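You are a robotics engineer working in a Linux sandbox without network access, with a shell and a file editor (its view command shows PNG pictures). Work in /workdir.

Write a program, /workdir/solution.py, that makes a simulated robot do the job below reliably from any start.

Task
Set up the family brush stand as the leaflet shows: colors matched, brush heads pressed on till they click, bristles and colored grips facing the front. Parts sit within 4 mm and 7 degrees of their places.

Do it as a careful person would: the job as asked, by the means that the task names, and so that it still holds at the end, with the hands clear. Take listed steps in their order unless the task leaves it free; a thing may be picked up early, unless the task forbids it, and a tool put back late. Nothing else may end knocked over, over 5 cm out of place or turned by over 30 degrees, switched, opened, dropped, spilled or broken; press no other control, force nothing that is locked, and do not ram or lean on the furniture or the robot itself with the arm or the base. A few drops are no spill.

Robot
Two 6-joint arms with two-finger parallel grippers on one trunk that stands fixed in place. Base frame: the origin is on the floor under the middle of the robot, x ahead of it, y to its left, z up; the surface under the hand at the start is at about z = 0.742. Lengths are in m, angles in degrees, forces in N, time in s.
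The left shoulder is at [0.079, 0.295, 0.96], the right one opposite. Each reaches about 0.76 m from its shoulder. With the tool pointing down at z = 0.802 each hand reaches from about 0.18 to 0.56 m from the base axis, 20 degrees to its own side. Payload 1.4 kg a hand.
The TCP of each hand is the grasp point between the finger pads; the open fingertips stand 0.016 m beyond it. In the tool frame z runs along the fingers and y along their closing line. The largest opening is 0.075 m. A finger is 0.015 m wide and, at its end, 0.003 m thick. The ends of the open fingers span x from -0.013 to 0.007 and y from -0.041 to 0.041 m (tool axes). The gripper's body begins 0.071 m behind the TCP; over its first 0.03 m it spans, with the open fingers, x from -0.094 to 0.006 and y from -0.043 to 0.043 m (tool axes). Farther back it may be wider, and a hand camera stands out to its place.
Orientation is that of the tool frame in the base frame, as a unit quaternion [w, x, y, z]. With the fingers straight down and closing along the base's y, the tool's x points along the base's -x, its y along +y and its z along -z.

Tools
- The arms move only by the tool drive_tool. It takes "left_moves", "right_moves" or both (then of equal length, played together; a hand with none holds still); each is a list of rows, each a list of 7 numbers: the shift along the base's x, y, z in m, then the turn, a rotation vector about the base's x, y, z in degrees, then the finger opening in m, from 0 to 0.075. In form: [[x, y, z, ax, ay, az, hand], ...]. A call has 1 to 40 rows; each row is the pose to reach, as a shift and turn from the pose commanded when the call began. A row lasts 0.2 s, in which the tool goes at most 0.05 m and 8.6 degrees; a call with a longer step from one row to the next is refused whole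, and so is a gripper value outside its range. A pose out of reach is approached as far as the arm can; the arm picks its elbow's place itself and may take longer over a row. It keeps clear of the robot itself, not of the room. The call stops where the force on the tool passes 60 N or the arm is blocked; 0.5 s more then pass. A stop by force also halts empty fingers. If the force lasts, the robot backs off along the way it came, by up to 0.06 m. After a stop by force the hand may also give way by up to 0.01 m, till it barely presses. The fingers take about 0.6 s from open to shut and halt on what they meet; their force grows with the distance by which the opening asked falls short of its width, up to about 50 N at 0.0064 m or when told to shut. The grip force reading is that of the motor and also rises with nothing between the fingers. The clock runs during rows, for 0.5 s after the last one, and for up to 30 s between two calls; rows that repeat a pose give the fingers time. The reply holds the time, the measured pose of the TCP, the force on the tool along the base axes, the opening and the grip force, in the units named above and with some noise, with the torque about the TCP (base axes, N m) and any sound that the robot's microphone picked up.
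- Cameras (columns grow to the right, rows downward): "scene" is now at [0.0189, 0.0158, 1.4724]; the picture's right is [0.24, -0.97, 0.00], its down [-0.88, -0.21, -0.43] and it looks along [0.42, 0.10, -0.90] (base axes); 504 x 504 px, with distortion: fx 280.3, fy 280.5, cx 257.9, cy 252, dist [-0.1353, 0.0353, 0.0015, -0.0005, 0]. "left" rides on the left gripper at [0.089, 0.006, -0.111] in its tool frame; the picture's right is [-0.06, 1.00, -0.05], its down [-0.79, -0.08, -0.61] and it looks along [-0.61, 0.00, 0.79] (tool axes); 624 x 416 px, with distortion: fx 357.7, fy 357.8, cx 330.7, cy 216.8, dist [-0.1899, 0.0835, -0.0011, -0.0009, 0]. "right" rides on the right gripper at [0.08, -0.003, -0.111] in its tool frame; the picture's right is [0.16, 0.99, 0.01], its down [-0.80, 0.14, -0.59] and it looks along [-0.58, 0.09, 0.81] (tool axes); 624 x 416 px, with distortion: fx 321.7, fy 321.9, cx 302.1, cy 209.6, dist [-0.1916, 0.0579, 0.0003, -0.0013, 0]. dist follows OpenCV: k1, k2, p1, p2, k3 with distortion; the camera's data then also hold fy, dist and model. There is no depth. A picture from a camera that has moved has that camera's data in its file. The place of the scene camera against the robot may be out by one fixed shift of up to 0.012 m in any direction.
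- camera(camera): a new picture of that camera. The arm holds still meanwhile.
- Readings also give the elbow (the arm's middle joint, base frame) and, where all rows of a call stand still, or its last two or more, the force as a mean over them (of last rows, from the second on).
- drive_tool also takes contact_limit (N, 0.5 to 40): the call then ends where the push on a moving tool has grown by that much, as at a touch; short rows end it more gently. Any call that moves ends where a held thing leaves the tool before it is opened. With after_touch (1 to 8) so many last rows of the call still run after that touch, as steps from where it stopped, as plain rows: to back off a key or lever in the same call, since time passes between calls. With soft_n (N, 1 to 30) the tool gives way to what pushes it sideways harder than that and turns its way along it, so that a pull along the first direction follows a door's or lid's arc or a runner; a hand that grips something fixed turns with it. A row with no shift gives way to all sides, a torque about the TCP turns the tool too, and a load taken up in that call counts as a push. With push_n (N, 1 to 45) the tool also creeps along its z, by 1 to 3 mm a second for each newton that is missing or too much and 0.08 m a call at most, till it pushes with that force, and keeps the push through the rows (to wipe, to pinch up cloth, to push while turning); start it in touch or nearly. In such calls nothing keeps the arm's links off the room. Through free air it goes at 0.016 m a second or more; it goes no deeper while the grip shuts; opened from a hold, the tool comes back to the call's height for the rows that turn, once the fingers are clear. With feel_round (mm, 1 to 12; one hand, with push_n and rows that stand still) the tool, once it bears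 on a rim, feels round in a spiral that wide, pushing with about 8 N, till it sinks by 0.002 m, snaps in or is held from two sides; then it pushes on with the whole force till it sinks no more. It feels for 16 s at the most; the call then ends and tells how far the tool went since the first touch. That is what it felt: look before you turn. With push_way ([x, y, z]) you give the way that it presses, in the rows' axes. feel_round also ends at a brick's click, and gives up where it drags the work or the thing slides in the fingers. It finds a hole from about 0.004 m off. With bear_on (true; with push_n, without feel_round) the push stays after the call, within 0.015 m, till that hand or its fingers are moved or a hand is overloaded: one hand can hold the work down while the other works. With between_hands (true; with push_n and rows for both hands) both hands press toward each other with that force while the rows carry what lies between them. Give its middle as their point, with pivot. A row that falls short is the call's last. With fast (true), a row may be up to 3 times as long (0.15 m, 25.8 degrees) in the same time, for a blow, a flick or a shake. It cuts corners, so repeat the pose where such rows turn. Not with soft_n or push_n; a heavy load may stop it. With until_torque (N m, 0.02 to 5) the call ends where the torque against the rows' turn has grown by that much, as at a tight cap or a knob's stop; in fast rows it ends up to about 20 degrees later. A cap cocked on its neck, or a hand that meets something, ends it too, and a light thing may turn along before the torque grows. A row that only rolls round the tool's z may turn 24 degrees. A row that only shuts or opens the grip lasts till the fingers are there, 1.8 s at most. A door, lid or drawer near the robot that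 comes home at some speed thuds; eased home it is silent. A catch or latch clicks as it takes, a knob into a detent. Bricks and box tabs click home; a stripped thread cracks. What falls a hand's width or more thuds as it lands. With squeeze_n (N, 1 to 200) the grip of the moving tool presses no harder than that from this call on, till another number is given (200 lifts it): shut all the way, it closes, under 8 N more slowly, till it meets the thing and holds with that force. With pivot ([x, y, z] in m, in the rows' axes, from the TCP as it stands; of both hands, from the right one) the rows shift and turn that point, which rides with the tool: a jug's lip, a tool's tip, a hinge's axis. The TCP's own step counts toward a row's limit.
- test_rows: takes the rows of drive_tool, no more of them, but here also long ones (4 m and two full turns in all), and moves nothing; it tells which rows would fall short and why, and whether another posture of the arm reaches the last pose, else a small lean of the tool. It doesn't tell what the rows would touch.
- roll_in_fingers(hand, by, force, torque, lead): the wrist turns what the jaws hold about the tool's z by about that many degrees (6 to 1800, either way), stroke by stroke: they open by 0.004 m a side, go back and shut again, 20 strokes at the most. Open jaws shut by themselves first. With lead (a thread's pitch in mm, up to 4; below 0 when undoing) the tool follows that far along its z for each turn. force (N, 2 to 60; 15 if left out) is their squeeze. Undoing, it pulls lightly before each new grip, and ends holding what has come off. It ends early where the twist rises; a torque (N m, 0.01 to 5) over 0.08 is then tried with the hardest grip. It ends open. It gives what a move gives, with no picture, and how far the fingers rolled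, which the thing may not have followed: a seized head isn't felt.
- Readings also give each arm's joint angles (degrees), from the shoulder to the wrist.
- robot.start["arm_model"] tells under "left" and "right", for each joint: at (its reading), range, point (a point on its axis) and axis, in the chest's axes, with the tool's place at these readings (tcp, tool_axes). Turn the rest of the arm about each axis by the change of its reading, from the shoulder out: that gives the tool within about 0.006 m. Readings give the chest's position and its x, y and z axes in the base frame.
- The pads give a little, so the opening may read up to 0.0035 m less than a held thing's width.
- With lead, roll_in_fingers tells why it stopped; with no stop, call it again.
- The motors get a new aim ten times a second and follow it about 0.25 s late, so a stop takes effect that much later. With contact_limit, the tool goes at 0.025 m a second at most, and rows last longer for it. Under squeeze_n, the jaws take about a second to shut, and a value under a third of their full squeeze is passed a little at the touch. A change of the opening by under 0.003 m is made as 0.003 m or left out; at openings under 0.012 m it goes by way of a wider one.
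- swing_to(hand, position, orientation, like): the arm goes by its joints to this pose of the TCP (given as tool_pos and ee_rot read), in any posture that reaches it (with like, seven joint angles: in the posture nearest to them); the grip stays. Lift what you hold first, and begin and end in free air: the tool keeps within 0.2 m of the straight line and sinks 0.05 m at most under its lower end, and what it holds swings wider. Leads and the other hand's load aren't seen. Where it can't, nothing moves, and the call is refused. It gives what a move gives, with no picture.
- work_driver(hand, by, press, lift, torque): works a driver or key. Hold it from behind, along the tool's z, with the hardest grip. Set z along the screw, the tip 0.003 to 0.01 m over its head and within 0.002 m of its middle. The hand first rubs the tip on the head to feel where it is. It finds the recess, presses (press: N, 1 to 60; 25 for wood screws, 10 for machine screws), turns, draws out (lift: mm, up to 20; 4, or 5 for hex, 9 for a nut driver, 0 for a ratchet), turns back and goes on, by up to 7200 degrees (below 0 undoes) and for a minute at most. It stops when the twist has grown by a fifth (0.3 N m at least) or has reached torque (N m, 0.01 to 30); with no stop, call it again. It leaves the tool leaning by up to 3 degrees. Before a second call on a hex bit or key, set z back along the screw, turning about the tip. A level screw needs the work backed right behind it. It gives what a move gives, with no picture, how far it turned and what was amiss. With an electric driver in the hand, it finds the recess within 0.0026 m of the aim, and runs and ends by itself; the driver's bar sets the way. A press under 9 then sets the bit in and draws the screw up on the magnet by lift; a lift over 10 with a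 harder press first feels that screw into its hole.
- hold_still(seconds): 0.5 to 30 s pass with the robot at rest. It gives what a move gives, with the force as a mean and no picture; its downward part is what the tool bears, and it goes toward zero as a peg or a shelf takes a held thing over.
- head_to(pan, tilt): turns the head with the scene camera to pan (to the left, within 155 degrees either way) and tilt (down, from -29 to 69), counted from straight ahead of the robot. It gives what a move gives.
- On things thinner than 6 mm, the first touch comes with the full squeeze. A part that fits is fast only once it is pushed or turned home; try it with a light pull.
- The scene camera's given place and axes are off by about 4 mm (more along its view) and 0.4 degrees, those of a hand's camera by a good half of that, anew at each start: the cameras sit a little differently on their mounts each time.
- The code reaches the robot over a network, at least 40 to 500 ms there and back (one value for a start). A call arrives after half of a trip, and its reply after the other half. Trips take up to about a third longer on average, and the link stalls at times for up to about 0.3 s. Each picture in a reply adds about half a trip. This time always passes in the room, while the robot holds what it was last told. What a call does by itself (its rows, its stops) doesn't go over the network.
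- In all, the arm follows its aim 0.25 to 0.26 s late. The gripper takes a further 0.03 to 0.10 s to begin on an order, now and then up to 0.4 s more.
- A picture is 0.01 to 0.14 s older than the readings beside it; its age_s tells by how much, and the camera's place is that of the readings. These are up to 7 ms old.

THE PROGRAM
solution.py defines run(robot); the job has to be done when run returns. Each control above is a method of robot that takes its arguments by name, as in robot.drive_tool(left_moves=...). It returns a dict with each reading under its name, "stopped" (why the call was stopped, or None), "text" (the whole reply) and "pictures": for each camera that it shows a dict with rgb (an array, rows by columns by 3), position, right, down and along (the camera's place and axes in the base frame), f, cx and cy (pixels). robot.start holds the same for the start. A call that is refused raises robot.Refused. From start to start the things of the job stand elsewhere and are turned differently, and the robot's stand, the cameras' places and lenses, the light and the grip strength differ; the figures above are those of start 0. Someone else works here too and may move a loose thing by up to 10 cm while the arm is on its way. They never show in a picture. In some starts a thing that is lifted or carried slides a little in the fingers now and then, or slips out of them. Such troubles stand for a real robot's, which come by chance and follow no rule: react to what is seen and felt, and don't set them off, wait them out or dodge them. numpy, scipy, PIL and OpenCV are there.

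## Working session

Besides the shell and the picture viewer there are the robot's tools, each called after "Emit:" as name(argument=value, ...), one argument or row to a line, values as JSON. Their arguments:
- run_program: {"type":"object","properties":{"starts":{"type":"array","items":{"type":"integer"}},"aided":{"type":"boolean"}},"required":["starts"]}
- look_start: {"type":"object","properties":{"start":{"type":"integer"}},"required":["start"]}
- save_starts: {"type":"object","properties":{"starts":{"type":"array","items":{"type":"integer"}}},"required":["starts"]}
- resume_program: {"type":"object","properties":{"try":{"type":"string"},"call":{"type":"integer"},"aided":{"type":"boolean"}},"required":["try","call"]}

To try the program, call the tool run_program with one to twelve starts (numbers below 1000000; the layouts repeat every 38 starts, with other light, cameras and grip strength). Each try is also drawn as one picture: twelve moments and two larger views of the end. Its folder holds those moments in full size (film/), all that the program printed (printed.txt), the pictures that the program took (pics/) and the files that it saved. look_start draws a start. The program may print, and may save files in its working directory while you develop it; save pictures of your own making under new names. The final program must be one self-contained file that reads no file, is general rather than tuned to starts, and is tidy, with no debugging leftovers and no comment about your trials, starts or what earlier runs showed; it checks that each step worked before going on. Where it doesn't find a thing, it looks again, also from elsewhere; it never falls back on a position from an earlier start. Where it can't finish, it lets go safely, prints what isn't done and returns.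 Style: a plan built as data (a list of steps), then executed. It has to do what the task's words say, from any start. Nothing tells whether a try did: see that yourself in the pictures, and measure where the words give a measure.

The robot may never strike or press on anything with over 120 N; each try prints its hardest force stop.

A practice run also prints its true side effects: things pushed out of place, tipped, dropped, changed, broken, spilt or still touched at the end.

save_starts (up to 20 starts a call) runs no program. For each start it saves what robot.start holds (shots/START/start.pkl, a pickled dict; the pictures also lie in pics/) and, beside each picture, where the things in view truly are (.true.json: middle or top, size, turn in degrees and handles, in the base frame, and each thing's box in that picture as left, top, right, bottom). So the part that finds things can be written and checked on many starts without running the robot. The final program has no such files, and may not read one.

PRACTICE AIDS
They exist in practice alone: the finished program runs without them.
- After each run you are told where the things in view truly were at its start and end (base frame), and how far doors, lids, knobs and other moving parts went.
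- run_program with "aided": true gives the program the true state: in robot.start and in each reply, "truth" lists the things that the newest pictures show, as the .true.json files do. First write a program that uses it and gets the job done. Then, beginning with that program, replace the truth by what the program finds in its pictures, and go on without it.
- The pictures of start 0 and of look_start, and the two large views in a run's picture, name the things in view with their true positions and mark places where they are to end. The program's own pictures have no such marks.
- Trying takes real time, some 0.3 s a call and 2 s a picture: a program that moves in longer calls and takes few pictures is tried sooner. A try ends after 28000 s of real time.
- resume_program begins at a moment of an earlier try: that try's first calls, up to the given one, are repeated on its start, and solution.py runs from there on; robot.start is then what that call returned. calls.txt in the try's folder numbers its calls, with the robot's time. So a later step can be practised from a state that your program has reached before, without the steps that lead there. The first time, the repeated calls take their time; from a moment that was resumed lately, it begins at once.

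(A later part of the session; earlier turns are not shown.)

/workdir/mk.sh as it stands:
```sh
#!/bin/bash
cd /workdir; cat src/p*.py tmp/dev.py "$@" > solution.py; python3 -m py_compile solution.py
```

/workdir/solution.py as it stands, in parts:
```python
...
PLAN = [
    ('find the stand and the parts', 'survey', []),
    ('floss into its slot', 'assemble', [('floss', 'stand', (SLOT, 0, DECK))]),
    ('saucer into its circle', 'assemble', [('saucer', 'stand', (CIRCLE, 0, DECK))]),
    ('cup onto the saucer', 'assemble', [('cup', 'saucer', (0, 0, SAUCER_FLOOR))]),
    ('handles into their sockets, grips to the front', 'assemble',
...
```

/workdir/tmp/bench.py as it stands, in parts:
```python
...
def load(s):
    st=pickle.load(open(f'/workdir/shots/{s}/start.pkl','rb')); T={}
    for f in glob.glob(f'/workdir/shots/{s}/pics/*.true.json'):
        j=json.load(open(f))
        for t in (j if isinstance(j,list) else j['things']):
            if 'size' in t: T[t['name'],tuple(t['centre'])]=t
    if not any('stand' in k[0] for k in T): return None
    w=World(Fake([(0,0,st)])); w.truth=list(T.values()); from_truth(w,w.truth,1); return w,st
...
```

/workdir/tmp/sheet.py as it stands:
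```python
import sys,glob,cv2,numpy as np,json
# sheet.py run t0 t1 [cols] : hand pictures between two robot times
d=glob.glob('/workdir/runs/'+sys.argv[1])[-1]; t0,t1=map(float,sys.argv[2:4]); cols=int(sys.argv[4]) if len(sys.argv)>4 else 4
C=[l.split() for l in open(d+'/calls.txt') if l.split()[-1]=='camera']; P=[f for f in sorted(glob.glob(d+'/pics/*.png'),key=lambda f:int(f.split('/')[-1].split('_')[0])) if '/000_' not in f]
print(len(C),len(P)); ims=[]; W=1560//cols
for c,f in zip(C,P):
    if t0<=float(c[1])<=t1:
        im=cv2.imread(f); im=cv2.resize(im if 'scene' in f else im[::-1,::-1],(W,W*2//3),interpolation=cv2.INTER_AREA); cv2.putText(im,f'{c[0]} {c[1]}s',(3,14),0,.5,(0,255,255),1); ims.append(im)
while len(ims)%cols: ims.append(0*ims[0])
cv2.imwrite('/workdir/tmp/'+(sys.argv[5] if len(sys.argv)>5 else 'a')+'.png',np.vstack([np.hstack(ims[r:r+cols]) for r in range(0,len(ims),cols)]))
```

View /workdir/tmp/a.png

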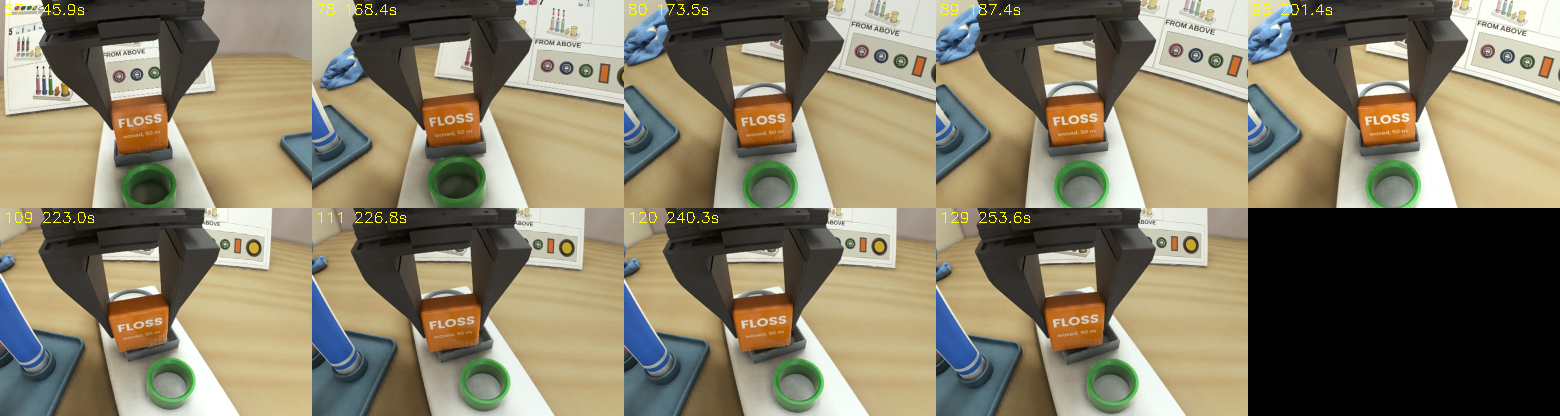

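View /workdir/tmp/b.png

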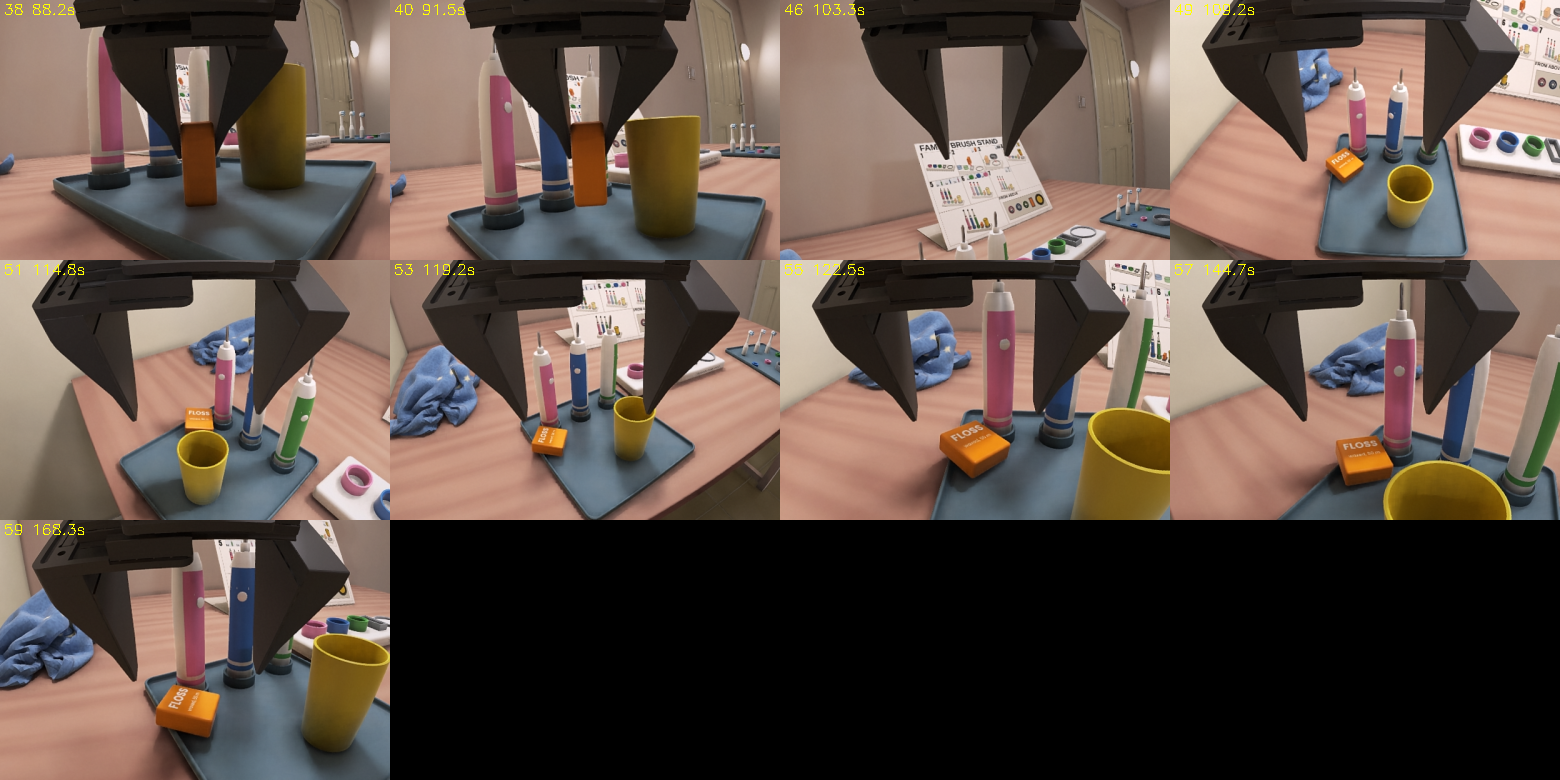

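```bash
cd /workdir && cat src/p6_arm.py; sed -n 58,112p runs/066_start3835/calls.txt | awk '{printf "%s:%s:%s ",$1,$2,substr($4,1,1)}'; python3 tmp/sheet.py 066_start3835 110 147 4 a
```

```text
# ---------------------------------------------------------------- the arms

STIFFNESS = np.array([80, 80, 80, 10, 10, 10]) * RAD
DRAG = np.array([0.33, 0.33, 0.32, 0.72, 0.7, 0.58])
LOAD_DRAG = np.array([0, 0.105, 0.125, 0.2, 0, 0])
PULSE_START = np.array([0.35, 0.9, 0.55, 0.45, 0.3, 0.25])
PULSE_GAIN = np.array([0.6, 0.75, 0.6, 0.5, 0.45, 0.42])
PULSE_SCATTER = np.array([0.08, 0.25, 0.2, 0.1, 0.1, 0.1])
SLACK = np.array([0.08, 0.1, 0.12, 0.2, 0.15, 0.15, 0.5, 0.5, 0.5])
SUBSETS = [np.array([k >> j & 1 for j in range(6)], bool) for k in range(1, 64)]


def drag(torques):
    """How far friction holds each joint back under these loads."""
    return DRAG + LOAD_DRAG * np.abs(torques)


class Arm:
    """Moves one arm, with its joints' friction and its calibration taken into account."""

    def __init__(self, robot, state, side):
        self.robot, self.state, self.side = robot, state, side
        self.errors = state.add([1, 1.5, 1.5, 3, 1.5, 1.5] + [0, 0.06, 0.15, 0.4, 0.6, 0] + [0.03] * 6 + [0.3] * 6,
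                                [0] * 12 + [-0.11, -0.055, -0.01, -0.02, -0.04, -0.04] + [0] * 6).reshape(4, 6)
        self.footing = state.add([9, 3, 6, 0.3, 0.6, 0], [0, 0, 0, 0, -0.9, 0])
        self.slack = state.add(SLACK)
        self.q, self.held, self.other, self.clicks, self.adrift = None, None, None, 0, False
        self.bias, self.pulses = np.array([0, -0.2, -0.2, 0, 0, 0]), np.array([PULSE_START, PULSE_START])
        self.listen(robot.start)
        self.command, self.opening = self.q.copy(), min(self.gap, 75)
        self.camera = Camera(state, side, robot.start['pictures'][side], self)

    def listen(self, reply):
        """Takes in the readings of a reply."""
        told = pose(np.array(reply[self.side + '_tool_pos']) * 1000, from_quaternion(reply[self.side + '_ee_rot']))
        reckoned = links(self.side, np.delete(reply[self.side + '_joint angles'], 2))[-1]
        self.note(nudge(told, difference(reckoned, told) * [0, 0, 0, 0.5, 0.5, 0.5]))
        self.gap = reply[self.side + '_finger_gap'] * 1000
        self.reply = reply

    def note(self, read):
        q = joint_angles(self.side, read)
        if self.q is not None:
            self.state.fade(self.slack, SLACK, np.exp(-norm(q - self.q) / 30))
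        self.read, self.q = read, q
        self.torques = gravity_torques(self.side, links(self.side, q))

    def causes(self, q, torques, lead=0.0):
        """What the joints' errors are proportional to: one, load, play and angle."""
        play, angles = np.tanh(2.2 * lead / drag(torques)), (q - [30, 20, 90, 50, 90, 0]) / 60
        return np.stack(np.broadcast_arrays(1, torques, play, angles), -2)

    def bend(self, causes):
        return (self.state.x[self.errors] * causes).sum(-2) + self.state.x[self.slack[:6]]

    def floor(self):
        """The shift and tilt of the whole arm."""
        twist = self.state.x[self.footing] + np.r_[self.state.x[self.slack[6:]], 0, 0, 0]
        return nudge(pose(shoulder(self.side)), twist) @ pose(-shoulder(self.side))

    def present_causes(self):
        return self.causes(self.q, self.torques, self.command - self.bias - self.q)

    def pose(self):
        """Where the tool truly is."""
        return self.floor() @ links(self.side, self.q + self.bend(self.present_causes()))[-1]

    def twists(self, point):
        return joint_twists(self.side, links(self.side, self.q + self.bend(self.present_causes())),
                            carry(inverse(self.floor()), point))

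    def rows(self):
        place, pick = self.pose()[:3, 3], self.state.pick
        twists = self.twists(place)
        return (pick(self.errors.ravel(), np.hstack([twists * cause for cause in self.present_causes()]))
                + pick(self.footing, lever(place - shoulder(self.side)))
                + pick(self.slack, np.c_[twists, np.eye(6)[:, :3]]))

    def bend_at(self, q):
        return self.bend(self.causes(np.asarray(q), gravity_torques(self.side, links(self.side, q))))

    def poses(self, q):
        """Where the tool would truly be at these joint readings."""
        return self.floor() @ links(self.side, q + self.bend_at(q))[-1]

    def solve(self, tool):
        """The joint readings at which the tool truly has this pose."""
        q = joint_angles(self.side, inverse(self.floor()) @ tool)
        return q - self.bend_at(q)

    def send(self, commands, **options):
        """Plays a list of joint commands, one row each."""
        path = [self.command]
        for q in commands:
            path += divide(self.side, path[-1], np.clip(q, LOWEST - [0, 0, 8, 0, 0, 0], HIGHEST), 42, 7.5)
        for first in range(1, len(path), 40):
            start, chunk = links(self.side, self.command)[-1], path[first:first + 40]
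            rows = [[*map(float, difference(tool, start) * [1e-3, 1e-3, 1e-3, 1, 1, 1]), self.opening / 1000]
                    for tool in links(self.side, chunk)[-1]]
            self.listen(self.robot.drive_tool(**{self.side + '_moves': rows}, **options))
            self.command = chunk[-1]
            self.clicks += sum(line.startswith('heard') and ('snap' in line or 'click' in line)
                               for line in self.reply['text'].splitlines())
            stop = self.reply['stopped']
            if stop:
                self.other.command = self.other.q.copy()
            if stop or 'out of reach' in self.reply['text']:
                self.resume()
                raise Trouble(f'the {self.side} arm ' + (f'was {stop}' if stop else 'fell short'))

    def resume(self):
        """Sets the commanded pose to where the arm is. If that is refused, it is tried again in free air."""
        self.command, self.adrift = self.q.copy(), False
        try:
            self.listen(self.robot.swing_to(hand=self.side, position=[float(x) for x in self.read[:3, 3] / 1000],
                                            orientation=to_quaternion(self.read),
                                            like=self.reply[self.side + '_joint angles']))
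        except self.robot.Refused:
            self.adrift = True

    def follow(self, path, speed=100.0, push=np.zeros(6)):
        """Goes through the joint angles of path. Each command leads its joint by what friction holds it back."""
        steps = [self.q]
        for q in path:
            steps += divide(self.side, steps[-1], q, 0.2 * speed, 0.04 * speed)
        steps, index = np.array(steps), np.arange(len(steps))
        ahead = steps.take(index + 2, 0, mode='clip') - steps.take(index - 6, 0, mode='clip')
        leads = drag(gravity_torques(self.side, links(self.side, steps))) * np.clip(ahead / 0.25, -1, 1)
        commands = steps + self.bias + leads + np.outer(np.linspace(0, 1, len(steps)), push)
        self.send([*commands, commands[-1], commands[-1]])
        clear = np.abs(ahead[-1]) > 1
        if not push.any():
            self.bias += 0.15 * clear * np.clip(steps[-1] - self.q, -0.6, 0.6)

    def trace(self, tools):
        """Joint angles for a row of poses, all of which have to be within reach."""
        path = self.solve(np.array(tools))
        if joint_margin(path).min() < -2:
            raise Trouble('the place is out of reach')
        return list(path)

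    def line(self, tool):
        """Joint angles along the straight way to a pose."""
        start = self.pose()
        twist = difference(tool, start)
        count = int(max(norm(twist[:3]) / 15, norm(twist[3:]) / 4)) + 1
        return self.trace([nudge(start, twist * k / count) for k in range(1, count + 1)])

    def glide(self, tool, speed=40.0, force=0.0):
        """Goes straight to a pose and presses down there with force (N)."""
        self.follow(self.line(tool), speed, self.pressing(force))

    def pressing(self, force):
        return -force * self.twists(self.pose()[:3, 3])[2] / RAD / 1000 / STIFFNESS

    def bear(self, tools, forces):
        """Goes through the poses, pressing down at each with its force (N)."""
        self.send([self.solve(tool) + self.bias + self.pressing(force) for tool, force in zip(tools, forces)])

    def rise(self, height):
        self.slide(shift(z=np.linspace(0, height, 5)[1:]) @ self.pose())

    def back_off(self, distance):
        self.slide(self.pose() @ shift(z=-np.linspace(0, distance, 8)[1:]))

    def slide(self, tools):
        """Goes through the poses as closely as the joints allow."""
        self.follow(np.clip(self.solve(tools), LOWEST, HIGHEST), 40)

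    def relax(self):
        self.send([self.q + self.bias])

    def settle(self, goal, tolerances, point=np.eye(4), tries=10):
        """Brings a frame that rides on the tool to goal, with short pulses that break the joints' friction."""
        weights, self.pulses = 1 / np.asarray(tolerances, float), (self.pulses + PULSE_START) / 2
        for _ in range(tries):
            frame = self.pose() @ point
            error = difference(goal, frame) * weights
            if norm(error) < 1:
                return True
            self.pulse(self.best_step(self.twists(frame[:3, 3]) * weights[:, None], error))
        return norm(difference(goal, self.pose() @ point) * weights) < 1

    @staticmethod
    def best_step(twists, error):
        """The step of the joints that is likely to leave the least error. Coarse joints stay out if they can."""
        best, least = None, np.inf
        for chosen in SUBSETS:
            effects, step = (twists[:, chosen] ** 2).sum(0), np.zeros(6)
            step[chosen] = np.linalg.solve(twists[:, chosen].T @ twists[:, chosen] + np.diag(0.01 * effects),
                                           twists[:, chosen].T @ error)
            cost = norm(twists @ step - error) ** 2 + effects @ (0.5 * PULSE_SCATTER ** 2 + 0.01 * step ** 2)[chosen]
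            if cost < least:
                best, least = step, cost
        return best

    def pulse(self, step):
        way, before = np.sign(step), self.q
        side, small = (way > 0).astype(int), np.abs(step) < 0.6
        rest = before + step + self.bias
        lead = rest + way * drag(self.torques)
        peak = lead + way * self.pulses[side, range(6)] + step / PULSE_GAIN - step
        self.send([np.where(small, rest, lead)] * (1 if small.all() else 2) + [np.where(small, peak, lead), rest])
        shortfall = np.clip(way * (before + step - self.q), -0.4, 0.4)
        self.pulses[side, range(6)] += 0.5 * small * shortfall / PULSE_GAIN
        self.pulses = np.clip(self.pulses, PULSE_START - 0.5, PULSE_START + 0.8)

    def grip(self, opening, squeeze=None):
        self.opening = float(opening)
        self.send([self.command] * 2, **({'squeeze_n': squeeze} if squeeze else {}))

58:133.4:c 59:135.3:d 60:136.9:d 61:138.3:d 62:139.6:d 63:141.1:d 64:142.8:d 65:144.1:d 66:145.7:d 67:145.9:c 68:147.6:d 69:149.1:d 70:150.7:d 71:152.1:d 72:153.7:d 73:155.3:d 74:156.9:d 75:158.5:d 76:162.5:d 77:168.2:d 78:168.4:c 79:173.2:d 80:173.5:c 81:176.0:d 82:177.6:d 83:179.4:d 84:180.9:d 85:182.5:d 86:184.1:d 87:185.6:d 88:187.2:d 89:187.4:c 90:189.8:d 91:191.3:d 92:193.1:d 93:194.7:d 94:196.3:d 95:198.1:d 96:199.6:d 97:201.1:d 98:201.4:c 99:203.9:d 100:205.5:d 101:207.2:d 102:208.7:d 103:210.2:d 104:211.8:d 105:213.3:d 106:215.2:d 107:219.2:d 108:222.8:d 109:223.0:c 110:226.6:d 111:226.8:c 112:229.2:d 273 273
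```

```bash
cd /workdir/tmp && cat > z6.py <<'E'
from replay import *
import json
d='/workdir/runs/066_start3835'
C=[l.split() for l in open(d+'/calls.txt') if l.split()[-1]=='camera']; P=[f for f in sorted(glob.glob(d+'/pics/*.json'),key=lambda f:int(f.split('/')[-1].split('_')[0])) if '/000_' not in f]
j0=json.load(open(d+'/pics/000_left.json')); print(j0)
for c,f in zip(C,P):
    if 110<float(c[1])<420:
        j=json.load(open(f)); print(c[0],c[1],f[-10:],np.round(np.array(j['position'])*1000),np.round(j['along'],2),np.round(j['right'],2), np.round(np.array(j['position'])*1000+150*np.array(j['along'])))
E
python3 z6.py | cut -c1-400; sed -n '/^def links/,$p' ../src/p1_geometry.py
```

```text
{'position': [0.2063, 0.5644, 1.0675], 'right': [0.1604, 0.987, 0.0049], 'down': [0.7772, -0.1293, 0.6158], 'along': [0.6084, -0.095, -0.7878], 'f': 343.4, 'cx': 318.6, 'cy': 207.1, 'fy': 343.4, 'dist': [-0.2, 0.0472, -0.0006, -0.0015, 0], 'model': 'radial', 'age_s': 0.027}
47 119.0 _left.json [490. 115. 885.] [ 0.88 -0.08 -0.48] [0.12 0.99 0.06] [622. 103. 814.]
49 121.4 _left.json [490. 117. 876.] [ 0.88 -0.08 -0.46] [0.12 0.99 0.06] [622. 105. 806.]
58 133.4 _left.json [493. 116. 884.] [ 0.88 -0.09 -0.46] [0.13 0.99 0.05] [626. 103. 815.]
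67 145.9 _left.json [492. 118. 875.] [ 0.87 -0.08 -0.48] [0.13 0.99 0.06] [623. 105. 803.]
78 168.4 _left.json [483. 134. 866.] [ 0.74  0.46 -0.48] [-0.49  0.87  0.08] [594. 204. 794.]
80 173.5 _left.json [501. 149. 886.] [ 0.65  0.38 -0.66] [-0.48  0.88  0.03] [598. 206. 787.]
89 187.4 _left.json [503. 149. 886.] [ 0.64  0.39 -0.67] [-0.49  0.87  0.04] [598. 207. 785.]
98 201.4 _left.json [504. 150. 887.] [ 0.64  0.39 -0.66] [-0.49  0.87  0.03] [601. 208. 787.]
109 223.0 _left.json [433. 230. 896.] [ 0.73  0.02 -0.68] [-0.04  1.   -0.02] [543. 232. 794.]
111 226.8 _left.json [434. 231. 892.] [ 0.74  0.02 -0.68] [-0.04  1.   -0.01] [544. 234. 790.]
120 240.3 _left.json [434. 229. 891.] [ 0.74  0.03 -0.67] [-0.04  1.    0.01] [545. 233. 790.]
129 253.6 _left.json [435. 228. 888.] [ 0.75  0.04 -0.66] [-0.02  1.    0.03] [547. 233. 788.]
143 280.6 _left.json [423. 227. 920.] [ 0.76  0.05 -0.65] [-0.03  1.    0.04] [537. 234. 822.]
146 285.6 _left.json [306.  59. 943.] [ 0.9   0.2  -0.39] [-0.19  0.98  0.08] [440.  90. 885.]
148 290.0 _left.json [ 365.  299. 1025.] [ 0.62 -0.56 -0.55] [0.69 0.72 0.04] [458. 215. 943.]
150 293.4 _left.json [316. 141. 932.] [ 0.91 -0.09 -0.4 ] [0.13 0.99 0.08] [453. 128. 873.]
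152 296.8 _left.json [ 375.  208. 1044.] [ 0.66 -0.3  -0.69] [0.43 0.9  0.02] [474. 163. 941.]
154 318.7 _left.json [319.  79. 994.] [ 0.82  0.13 -0.55] [-0.12  0.99  0.06] [443.  99. 911.]
156 323.1 _left.json [428. 328. 994.] [ 0.45 -0.7  -0.55] [0.85 0.52 0.03] [495. 223. 912.]
158 327.4 _left.json [369. 200. 900.] [ 0.9   0.17 -0.39] [-0.15  0.99  0.08] [504. 225. 841.]
161 332.8 _left.json [416. 167. 905.] [ 0.82  0.28 -0.49] [-0.21  0.96  0.2 ] [539. 209. 831.]
164 337.7 _left.json [392. 267. 931.] [ 0.81 -0.22 -0.55] [0.29 0.96 0.04] [513. 235. 849.]
166 340.7 _left.json [324. 204. 930.] [ 0.91  0.11 -0.39] [-0.09  0.99  0.08] [461. 221. 871.]
168 344.7 _left.json [418. 327. 935.] [ 0.64 -0.54 -0.55] [0.67 0.74 0.04] [513. 246. 853.]
171 364.4 _left.json [500. 318. 953.] [ 0.16 -0.66 -0.74] [ 0.97  0.25 -0.02] [523. 219. 843.]
173 367.5 _left.json [502. 318. 924.] [ 0.16 -0.66 -0.73] [ 0.97  0.24 -0.01] [525. 219. 814.]
175 370.1 _left.json [502. 316. 906.] [ 0.16 -0.66 -0.74] [ 0.97  0.25 -0.01] [526. 218. 796.]
183 382.0 _left.json [502. 317. 903.] [ 0.16 -0.68 -0.72] [ 0.97  0.25 -0.02] [526. 216. 795.]
185 385.2 _left.json [501. 318. 935.] [ 0.16 -0.68 -0.72] [ 0.97  0.25 -0.02] [525. 216. 827.]
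187 390.7 _left.json [436. 192. 869.] [-0.12 -0.89 -0.45] [ 0.99 -0.15  0.04] [419.  58. 802.]
189 394.1 _left.json [436. 189. 840.] [-0.12 -0.89 -0.45] [ 0.99 -0.15  0.04] [418.  56. 773.]
193 398.8 _left.json [435. 187. 842.] [-0.12 -0.88 -0.46] [ 0.99 -0.15  0.04] [418.  55. 773.]
195 401.1 _left.json [434. 187. 839.] [-0.12 -0.88 -0.46] [ 0.99 -0.15  0.04] [417.  55. 770.]
199 407.0 _left.json [436. 208. 884.] [-0.12 -0.88 -0.46] [ 0.99 -0.15  0.05] [418.  76. 815.]
202 415.2 _left.json [253.  72. 836.] [ 0.98 -0.11 -0.15] [0.13 0.99 0.11] [401.  55. 814.]
204 418.6 _left.json [278.  70. 812.] [ 0.98 -0.11 -0.14] [0.12 0.99 0.1 ] [426.  54. 790.]
def links(side, q):
    """The frames of the six joints and of the tool, for one set of joint angles or many."""
    s, q = SIDES[side], np.moveaxis(np.asarray(q, float), -1, 0)
    frames = [pose(shoulder(side)) @ turn(2, -s * q[0])]
    for step in (shift(20) @ turn(1, q[1]), shift(z=264) @ turn(1, q[2] - 90),
                 shift(245, 0, 60) @ turn(1, q[3] - 90), shift(z=-74) @ turn(0, s * (q[4] - 90)),
                 turn(2, s * q[5]), FINGERS_DOWN @ WRIST_TO_TCP):
        frames.append(frames[-1] @ step)
    return frames


def joint_twists(side, frames, point):
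    """How a point moves and turns for each degree of each joint (6 x 6)."""
    s = SIDES[side]
    axes = np.array([f[:3, k] * sign for f, k, sign in zip(frames, JOINT_AXES, (-s, 1, 1, 1, s, s))])
    origins = np.array([f[:3, 3] for f in frames[:6]])
    return np.c_[np.cross(axes, point - origins) * RAD, axes].T


def gravity_torques(side, frames):
    s, torques = SIDES[side], []
    middles = [(a[..., :3, 3] + b[..., :3, 3]) / 2 for a, b in zip(frames, frames[1:])]
    for k, (frame, axis, sign) in enumerate(zip(frames, JOINT_AXES, (-s, 1, 1, 1, s, s))):
        moment = sum(mass * (middle - frame[..., :3, 3]) for mass, middle in zip(LINK_MASSES[k:], middles[k:]))
        torques.append(-9.81e-3 * sign * np.cross(frame[..., :3, axis], moment)[..., 2])
    return np.stack(torques, -1)


def joint_angles(side, tool):
    """Inverse kinematics, for one pose or many. Out of reach, the elbow comes out as straight."""
    s, wrist = SIDES[side], tool @ inverse(WRIST_TO_TCP)
    way = wrist[..., :3, 3] - shoulder(side)
    azimuth = heading(way)
    m = turn(2, -azimuth) @ wrist @ FINGERS_DOWN
    pitch = np.arctan2(m[..., 0, 2], m[..., 2, 2])
    out = norm(way[..., :2]) + 74 * np.sin(pitch) - 20
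    up = way[..., 2] + 74 * np.cos(pitch)
    upper, fore = 264, np.hypot(245, 60)
    bend = np.arccos(np.clip((out ** 2 + up ** 2 - upper ** 2 - fore ** 2) / (2 * upper * fore), -1, 1))
    q1 = (np.arctan2(out, up) - np.arctan2(fore * np.sin(bend), upper + fore * np.cos(bend))) / RAD
    q2 = (bend + np.arctan2(60, 245)) / RAD
    return np.stack([-s * azimuth, q1, q2, pitch / RAD + 180 - q1 - q2,
                     90 + s * np.arcsin(np.clip(-m[..., 1, 2], -1, 1)) / RAD,
                     s * np.arctan2(m[..., 1, 0], m[..., 1, 1]) / RAD], -1)


def joint_margin(q):
    return np.minimum(q - LOWEST, HIGHEST - q).min(-1)


def divide(side, start, end, distance, angle):
    """Even steps of the joints from start to end, in none of which the tool moves or turns farther than that."""
    tools = links(side, np.linspace(start, end, 9))[-1]
    twists = np.array([difference(after, before) for before, after in zip(tools, tools[1:])])
    count = int(8 * max(norm(twists[:, :3]).max() / distance, norm(twists[:, 3:]).max() / angle)) + 1
    return list(np.linspace(start, end, count + 1)[1:])


def aim(azimuth, pitch):
    """The tool's axes with its fingers closing level, leaning forward by pitch."""
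    return turn(2, azimuth) @ turn(1, -np.asarray(pitch)) @ FINGERS_DOWN
```

```bash
cd /workdir && cat > tmp/x2.py <<'E'
del PLAN[2:-1]
E
./mk.sh tmp/x2.py && tail -2 solution.py; sed -n 60,168p src/p8_planning.py; grep -n "LOWEST =\|HIGHEST =\|LOWEST, HIGHEST =" src/p1*.py
```

```text
        k.seats={w.things[t]:Seat(w.things[b],o) for t,(b,o) in d['seats'].items()}; k.parked={w.arms[s] for s in d['parked']}; g=d['grasp']; k.last_grasp=g and Grasp(w.arms[g[0]],*(*g[1:],g[2]+16)[:4])
del PLAN[2:-1]
    """How far the points are from the robot's trunk and from its shoulders."""
    x, y, z = points[..., 0], np.abs(points[..., 1]), points[..., 2]
    trunk = np.maximum(np.maximum(x - 173, y - 440), z - 870)
    return np.minimum(trunk, np.maximum(np.hypot(x - 60, y - 300) - 75, z - 1030))


def clearance(world, tools, balls, gaps, ignore=None, over=None):
    """The least distance between the hand and anything else, for each of the tool's poses.

    With over, only what stands higher than that counts, and the rims of the trays.
    """
    local = balls[:, :3] + np.multiply.outer(np.multiply.outer(gaps, balls[:, 4]), [0, 0.5, 0])
    points = carry(tools, local)
    room = points[..., 2] - (0 if over else world.table() + world.unknown_height(points))
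    room = np.minimum(room, trunk_distance(points))
    for thing in world.located():
        if thing is not ignore and not thing.in_hand():
            frame = thing.pose()
            near = norm(points - thing.middle()) < np.hypot(1.42 * thing.radius, thing.height / 2) + 70
            inside = carry(inverse(frame), points[near])
            for solid in thing.bodies:
                rim = over and solid.colour == 'teal'
                if rim or not (over and upright(frame) and carry(frame @ solid.at, solid.high)[2] < over):
                    room[near] = np.minimum(room[near], solid.distance(inside, TRAY_RIM if rim else 0))
    return (room - balls[:, 3]).min(-1)


def arm_clearance(world, arm, tools, balls, gaps, ignore=None):
    """Like clearance, for the hand together with its wrist and forearm."""
    frames = links(arm.side, arm.solve(tools))
    rooms = [clearance(world, arm.floor() @ frames[k], np.array(covers), 0) for k, covers in ARM_BALLS.items()]
    return np.minimum(clearance(world, tools, balls, gaps, ignore), np.min(rooms, 0))


def viewpoint(world, arm, target, distance, azimuth, pitch):
    """The free pose of the tool that comes nearest to that view of the target, and how far it falls short."""
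    farther, aside, steeper, roll = grid([0, -40, 20, 45, 80, 130, 200], np.arange(-180, 180, 12),
                                         np.arange(0, 71, 10) - pitch, [0, 50, -50, 100, -100])
    sight = arm.camera.local() @ turn(0, 12.4)
    axes = aim(azimuth + aside, pitch + steeper) @ pose(axes=sight[:3, :3])
    tools = pose(target) @ axes @ turn(2, roll) @ shift(z=-distance - farther) @ inverse(sight)
    shortfall = (farther / 50) ** 2 + (aside / 30) ** 2 + (steeper / 20) ** 2 + np.abs(roll) / 30
    reached = np.nonzero(joint_margin(arm.solve(tools)) > 3)[0]
    for batch in np.array_split(reached[shortfall[reached].argsort()], 8):
        free = batch[arm_clearance(world, arm, tools[batch], hand_balls(arm), 75) > 22] if len(batch) else ()
        if len(free):
            return shortfall[free[0]], tools[free[0]]
    return np.inf, None


def route(world, arm, goal):
    """Joint angles to pass through on the way to goal, so that the hand keeps away from everything."""
    balls = np.vstack([hand_balls(arm)] + ([thing_balls(arm.held, arm.held.local())] if arm.held else []))
    ends = arm.poses([arm.q, goal])
    end_rooms = arm_clearance(world, arm, ends, balls, arm.gap)

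    def cost(a, b):
        length = norm(np.subtract(b, a) * [9, 9, 6, 4, 3, 2])
        tools = arm.poses(np.linspace(a, b, int(length / 18) + 3))
        from_ends = norm(norm((tools[:, None] - ends) * [70, 70, 70, 1]))
        wanted = np.minimum((end_rooms - 2 + 0.2 * from_ends).min(1), TRAVEL_ROOM)
        lack = wanted - arm_clearance(world, arm, tools, balls, arm.gap)
        return length + 40 + 20 * max(lack.max(), 0) ** 2, length

    direct, length = cost(arm.q, goal)
    if direct < length + 100:
        return [goal]
    vias = []
    for tool in (ends[0], ends[1], arm.poses((arm.q + goal) / 2)):
        outward = unit((tool[:3, 3] - shoulder(arm.side)) * [1, 1, 0])
        for up, back, lean in zip(*grid([20, 70, 130, 200], [0, 70, 160], [0, 25])):
            q = arm.solve(nudge(tool, np.r_[up * UP - back * outward, lean * np.cross(outward, UP)]))
            if joint_margin(q) > 1:
                vias.append(q)
    leaving, arriving = ([cost(end, via)[0] for via in vias] for end in (arm.q, goal))
    choices = [(direct, [goal])] + [(a + b, [via, goal]) for a, b, via in zip(leaving, arriving, vias)]
    if min(total for total, _ in choices) > length + 500:
        heights = links(arm.side, vias)[-1][:, 2, 3] if vias else 0
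        firsts, seconds = (np.argsort(costs - 3 * heights)[:7] for costs in (leaving, arriving))
        choices += [(leaving[i] + cost(vias[i], vias[j])[0] + arriving[j], [vias[i], vias[j], goal])
                    for i in firsts for j in seconds]
    total, path = min(choices, key=lambda choice: choice[0])
    if total > length + 7000:
        raise Trouble('there is no free way for the hand')
    return path


class Grasps:
    """All the ways for an arm to hold a thing at a given pose, with a cost for each.

    The arrays run over azimuth (against the thing), pitch and height. With reverse, the hand
    comes from the thing's foot.
    """

    def __init__(self, world, arm, thing, frame, lift, reverse=False, hold=None):
        hold = hold or HOLDS[thing.kind]
        self.arm, self.thing, self.azimuths = arm, thing, np.array(list(hold.widths))
        azimuth, pitch, height = np.meshgrid(self.azimuths, PITCHES, list(hold.heights), indexing='ij')
        self.widths = np.array(list(hold.widths.values()))[:, None, None] + 0 * pitch
        self.openings = np.minimum(self.widths + 2 * hold.room, 75)
        self.grasps = (turn(2, azimuth) @ shift(hold.bite * np.sin(pitch * RAD), 0, height + 8 * reverse)
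                       @ turn(0, 180 * reverse) @ aim(0, pitch)
                       @ shift(-np.interp(pitch, [0, 45], [1.4, 6.4]), 0, -FINGER[0, 0]))
        self.backs = np.minimum((thing.radius + 22) / np.sin(np.maximum(pitch, 1) * RAD),
                                (thing.height - height + max(hold.depth, 22)) / np.cos(pitch * RAD))
        tools = frame @ self.grasps
        stations = np.array([tools @ shift(z=-part * self.backs) for part in (0, 0.5, 1)] + [shift(z=lift) @ tools])
        angles = arm.solve(stations)
        self.costs = np.full(pitch.shape, np.inf)
143:LOWEST = np.array([-148, -88, 28, -88, 2, -118.0])
144:HIGHEST = np.array([173, 118, 175, 88, 178, 118.0])
```

Emit:
run_program(
  starts=[3835,2851],
  aided=true,
)

```text
start 3835: the program ran to its end; ended at 334 s after 176 calls; force stops 0; side effects: none; picture: runs/067_start3835/film.png
truly, at the start (base frame, m): family brush stand middle [0.568, 0.119, 0.755], turned 1.0 degrees; pink toothbrush handle middle [0.517, 0.412, 0.822], turned 7.0 degrees; pink ring middle [0.531, -0.261, 0.738], turned -136.0 degrees; blue toothbrush handle middle [0.51, 0.352, 0.822], turned -38.0 degrees; blue ring middle [0.493, -0.071, 0.742], turned -112.0 degrees; green toothbrush handle middle [0.525, 0.471, 0.822], turned -33.0 degrees; green ring middle [0.442, -0.259, 0.738], turned 141.0 degrees; floss box middle [0.394, 0.497, 0.761], turned 102.0 degrees; gray drip saucer middle [0.481, -0.17, 0.745], turned -102.0 degrees; yellow rinsing cup middle [0.432, 0.375, 0.778], turned 179.0 degrees; brush head middle [0.545, -0.093, 0.774], turned -116.0 degrees; brush head middle [0.554, -0.138, 0.778], turned -97.0 degrees; brush head middle [0.547, -0.198, 0.778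], turned -97.0 degrees; handle tray middle [0.453, 0.42, 0.742], turned -97.0 degrees; brush head tray middle [0.491, -0.131, 0.746], turned -97.0 degrees
truly, at the end (base frame, m): family brush stand middle [0.541, 0.18, 0.755], turned 34.0 degrees; pink toothbrush handle middle [0.517, 0.412, 0.822], turned 7.0 degrees; pink ring middle [0.531, -0.261, 0.738], turned -136.0 degrees; blue toothbrush handle middle [0.51, 0.352, 0.822], turned -38.0 degrees; blue ring middle [0.493, -0.071, 0.742], turned -112.0 degrees; green toothbrush handle middle [0.525, 0.471, 0.822], turned -33.0 degrees; green ring middle [0.442, -0.259, 0.738], turned 141.0 degrees; floss box middle [0.574, 0.202, 0.781], turned 34.0 degrees; gray drip saucer middle [0.481, -0.17, 0.745], turned -102.0 degrees; yellow rinsing cup middle [0.432, 0.375, 0.778], turned 179.0 degrees; brush head middle [0.545, -0.093, 0.774], turned -116.0 degrees; brush head middle [0.554, -0.138, 0.778], turned -97.0 degrees; brush head middle [0.547, -0.198, 0.778], turned -97.0 degrees; handle tray middle [0.453, 0.42, 0.742], turned -97.0 degrees

start 2851: the program ran to its end; ended at 143 s after 68 calls; force stops 0; side effects: none; picture: runs/067_start2851/film.png
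truly, at the start (base frame, m): family brush stand middle [0.565, 0.154, 0.755], turned -89.0 degrees; pink toothbrush handle middle [0.506, 0.475, 0.822], turned -59.0 degrees; pink ring middle [0.481, -0.152, 0.742], turned -152.0 degrees; blue toothbrush handle middle [0.515, 0.416, 0.822], turned -123.0 degrees; blue ring middle [0.489, -0.09, 0.742], turned -52.0 degrees; green ring middle [0.493, -0.248, 0.742], turned -63.0 degrees; floss box middle [0.421, 0.442, 0.761], turned -123.0 degrees; gray drip saucer middle [0.428, -0.16, 0.746], turned 7.0 degrees; yellow rinsing cup middle [0.408, 0.385, 0.778], turned 22.0 degrees; brush head middle [0.545, -0.121, 0.779], turned -97.0 degrees; brush head middle [0.538, -0.181, 0.779], turned -64.0 degrees; brush head middle [0.524, -0.228, 0.775], turned -109.0 degrees; handle tray middle [0.451, 0.406, 0.742], turned -81.0 degrees; brush head tray middle [0.475, -0.173, 0.746], turned -97.0 degrees
truly, at the end (base frame, m): family brush stand middle [0.565, 0.154, 0.755], turned -89.0 degrees; pink toothbrush handle middle [0.506, 0.475, 0.822], turned -59.0 degrees; pink ring middle [0.481, -0.152, 0.742], turned -152.0 degrees; blue toothbrush handle middle [0.515, 0.416, 0.822], turned -123.0 degrees; blue ring middle [0.489, -0.09, 0.742], turned -52.0 degrees; green toothbrush handle middle [0.525, 0.357, 0.822], turned -24.0 degrees; green ring middle [0.493, -0.248, 0.742], turned -63.0 degrees; floss box middle [0.565, 0.114, 0.781], turned -89.0 degrees; gray drip saucer middle [0.428, -0.16, 0.746], turned 7.0 degrees; yellow rinsing cup middle [0.408, 0.385, 0.778], turned 22.0 degrees; brush head middle [0.545, -0.121, 0.779], turned -97.0 degrees; brush head middle [0.538, -0.181, 0.779],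 turned -64.0 degrees; brush head middle [0.524, -0.228, 0.775], turned -109.0 degrees; handle tray middle [0.451, 0.406, 0.742], turned -81.0 degrees; brush head tray middle [0.475, -0.173, 0.746], turned -97.0 degrees
```

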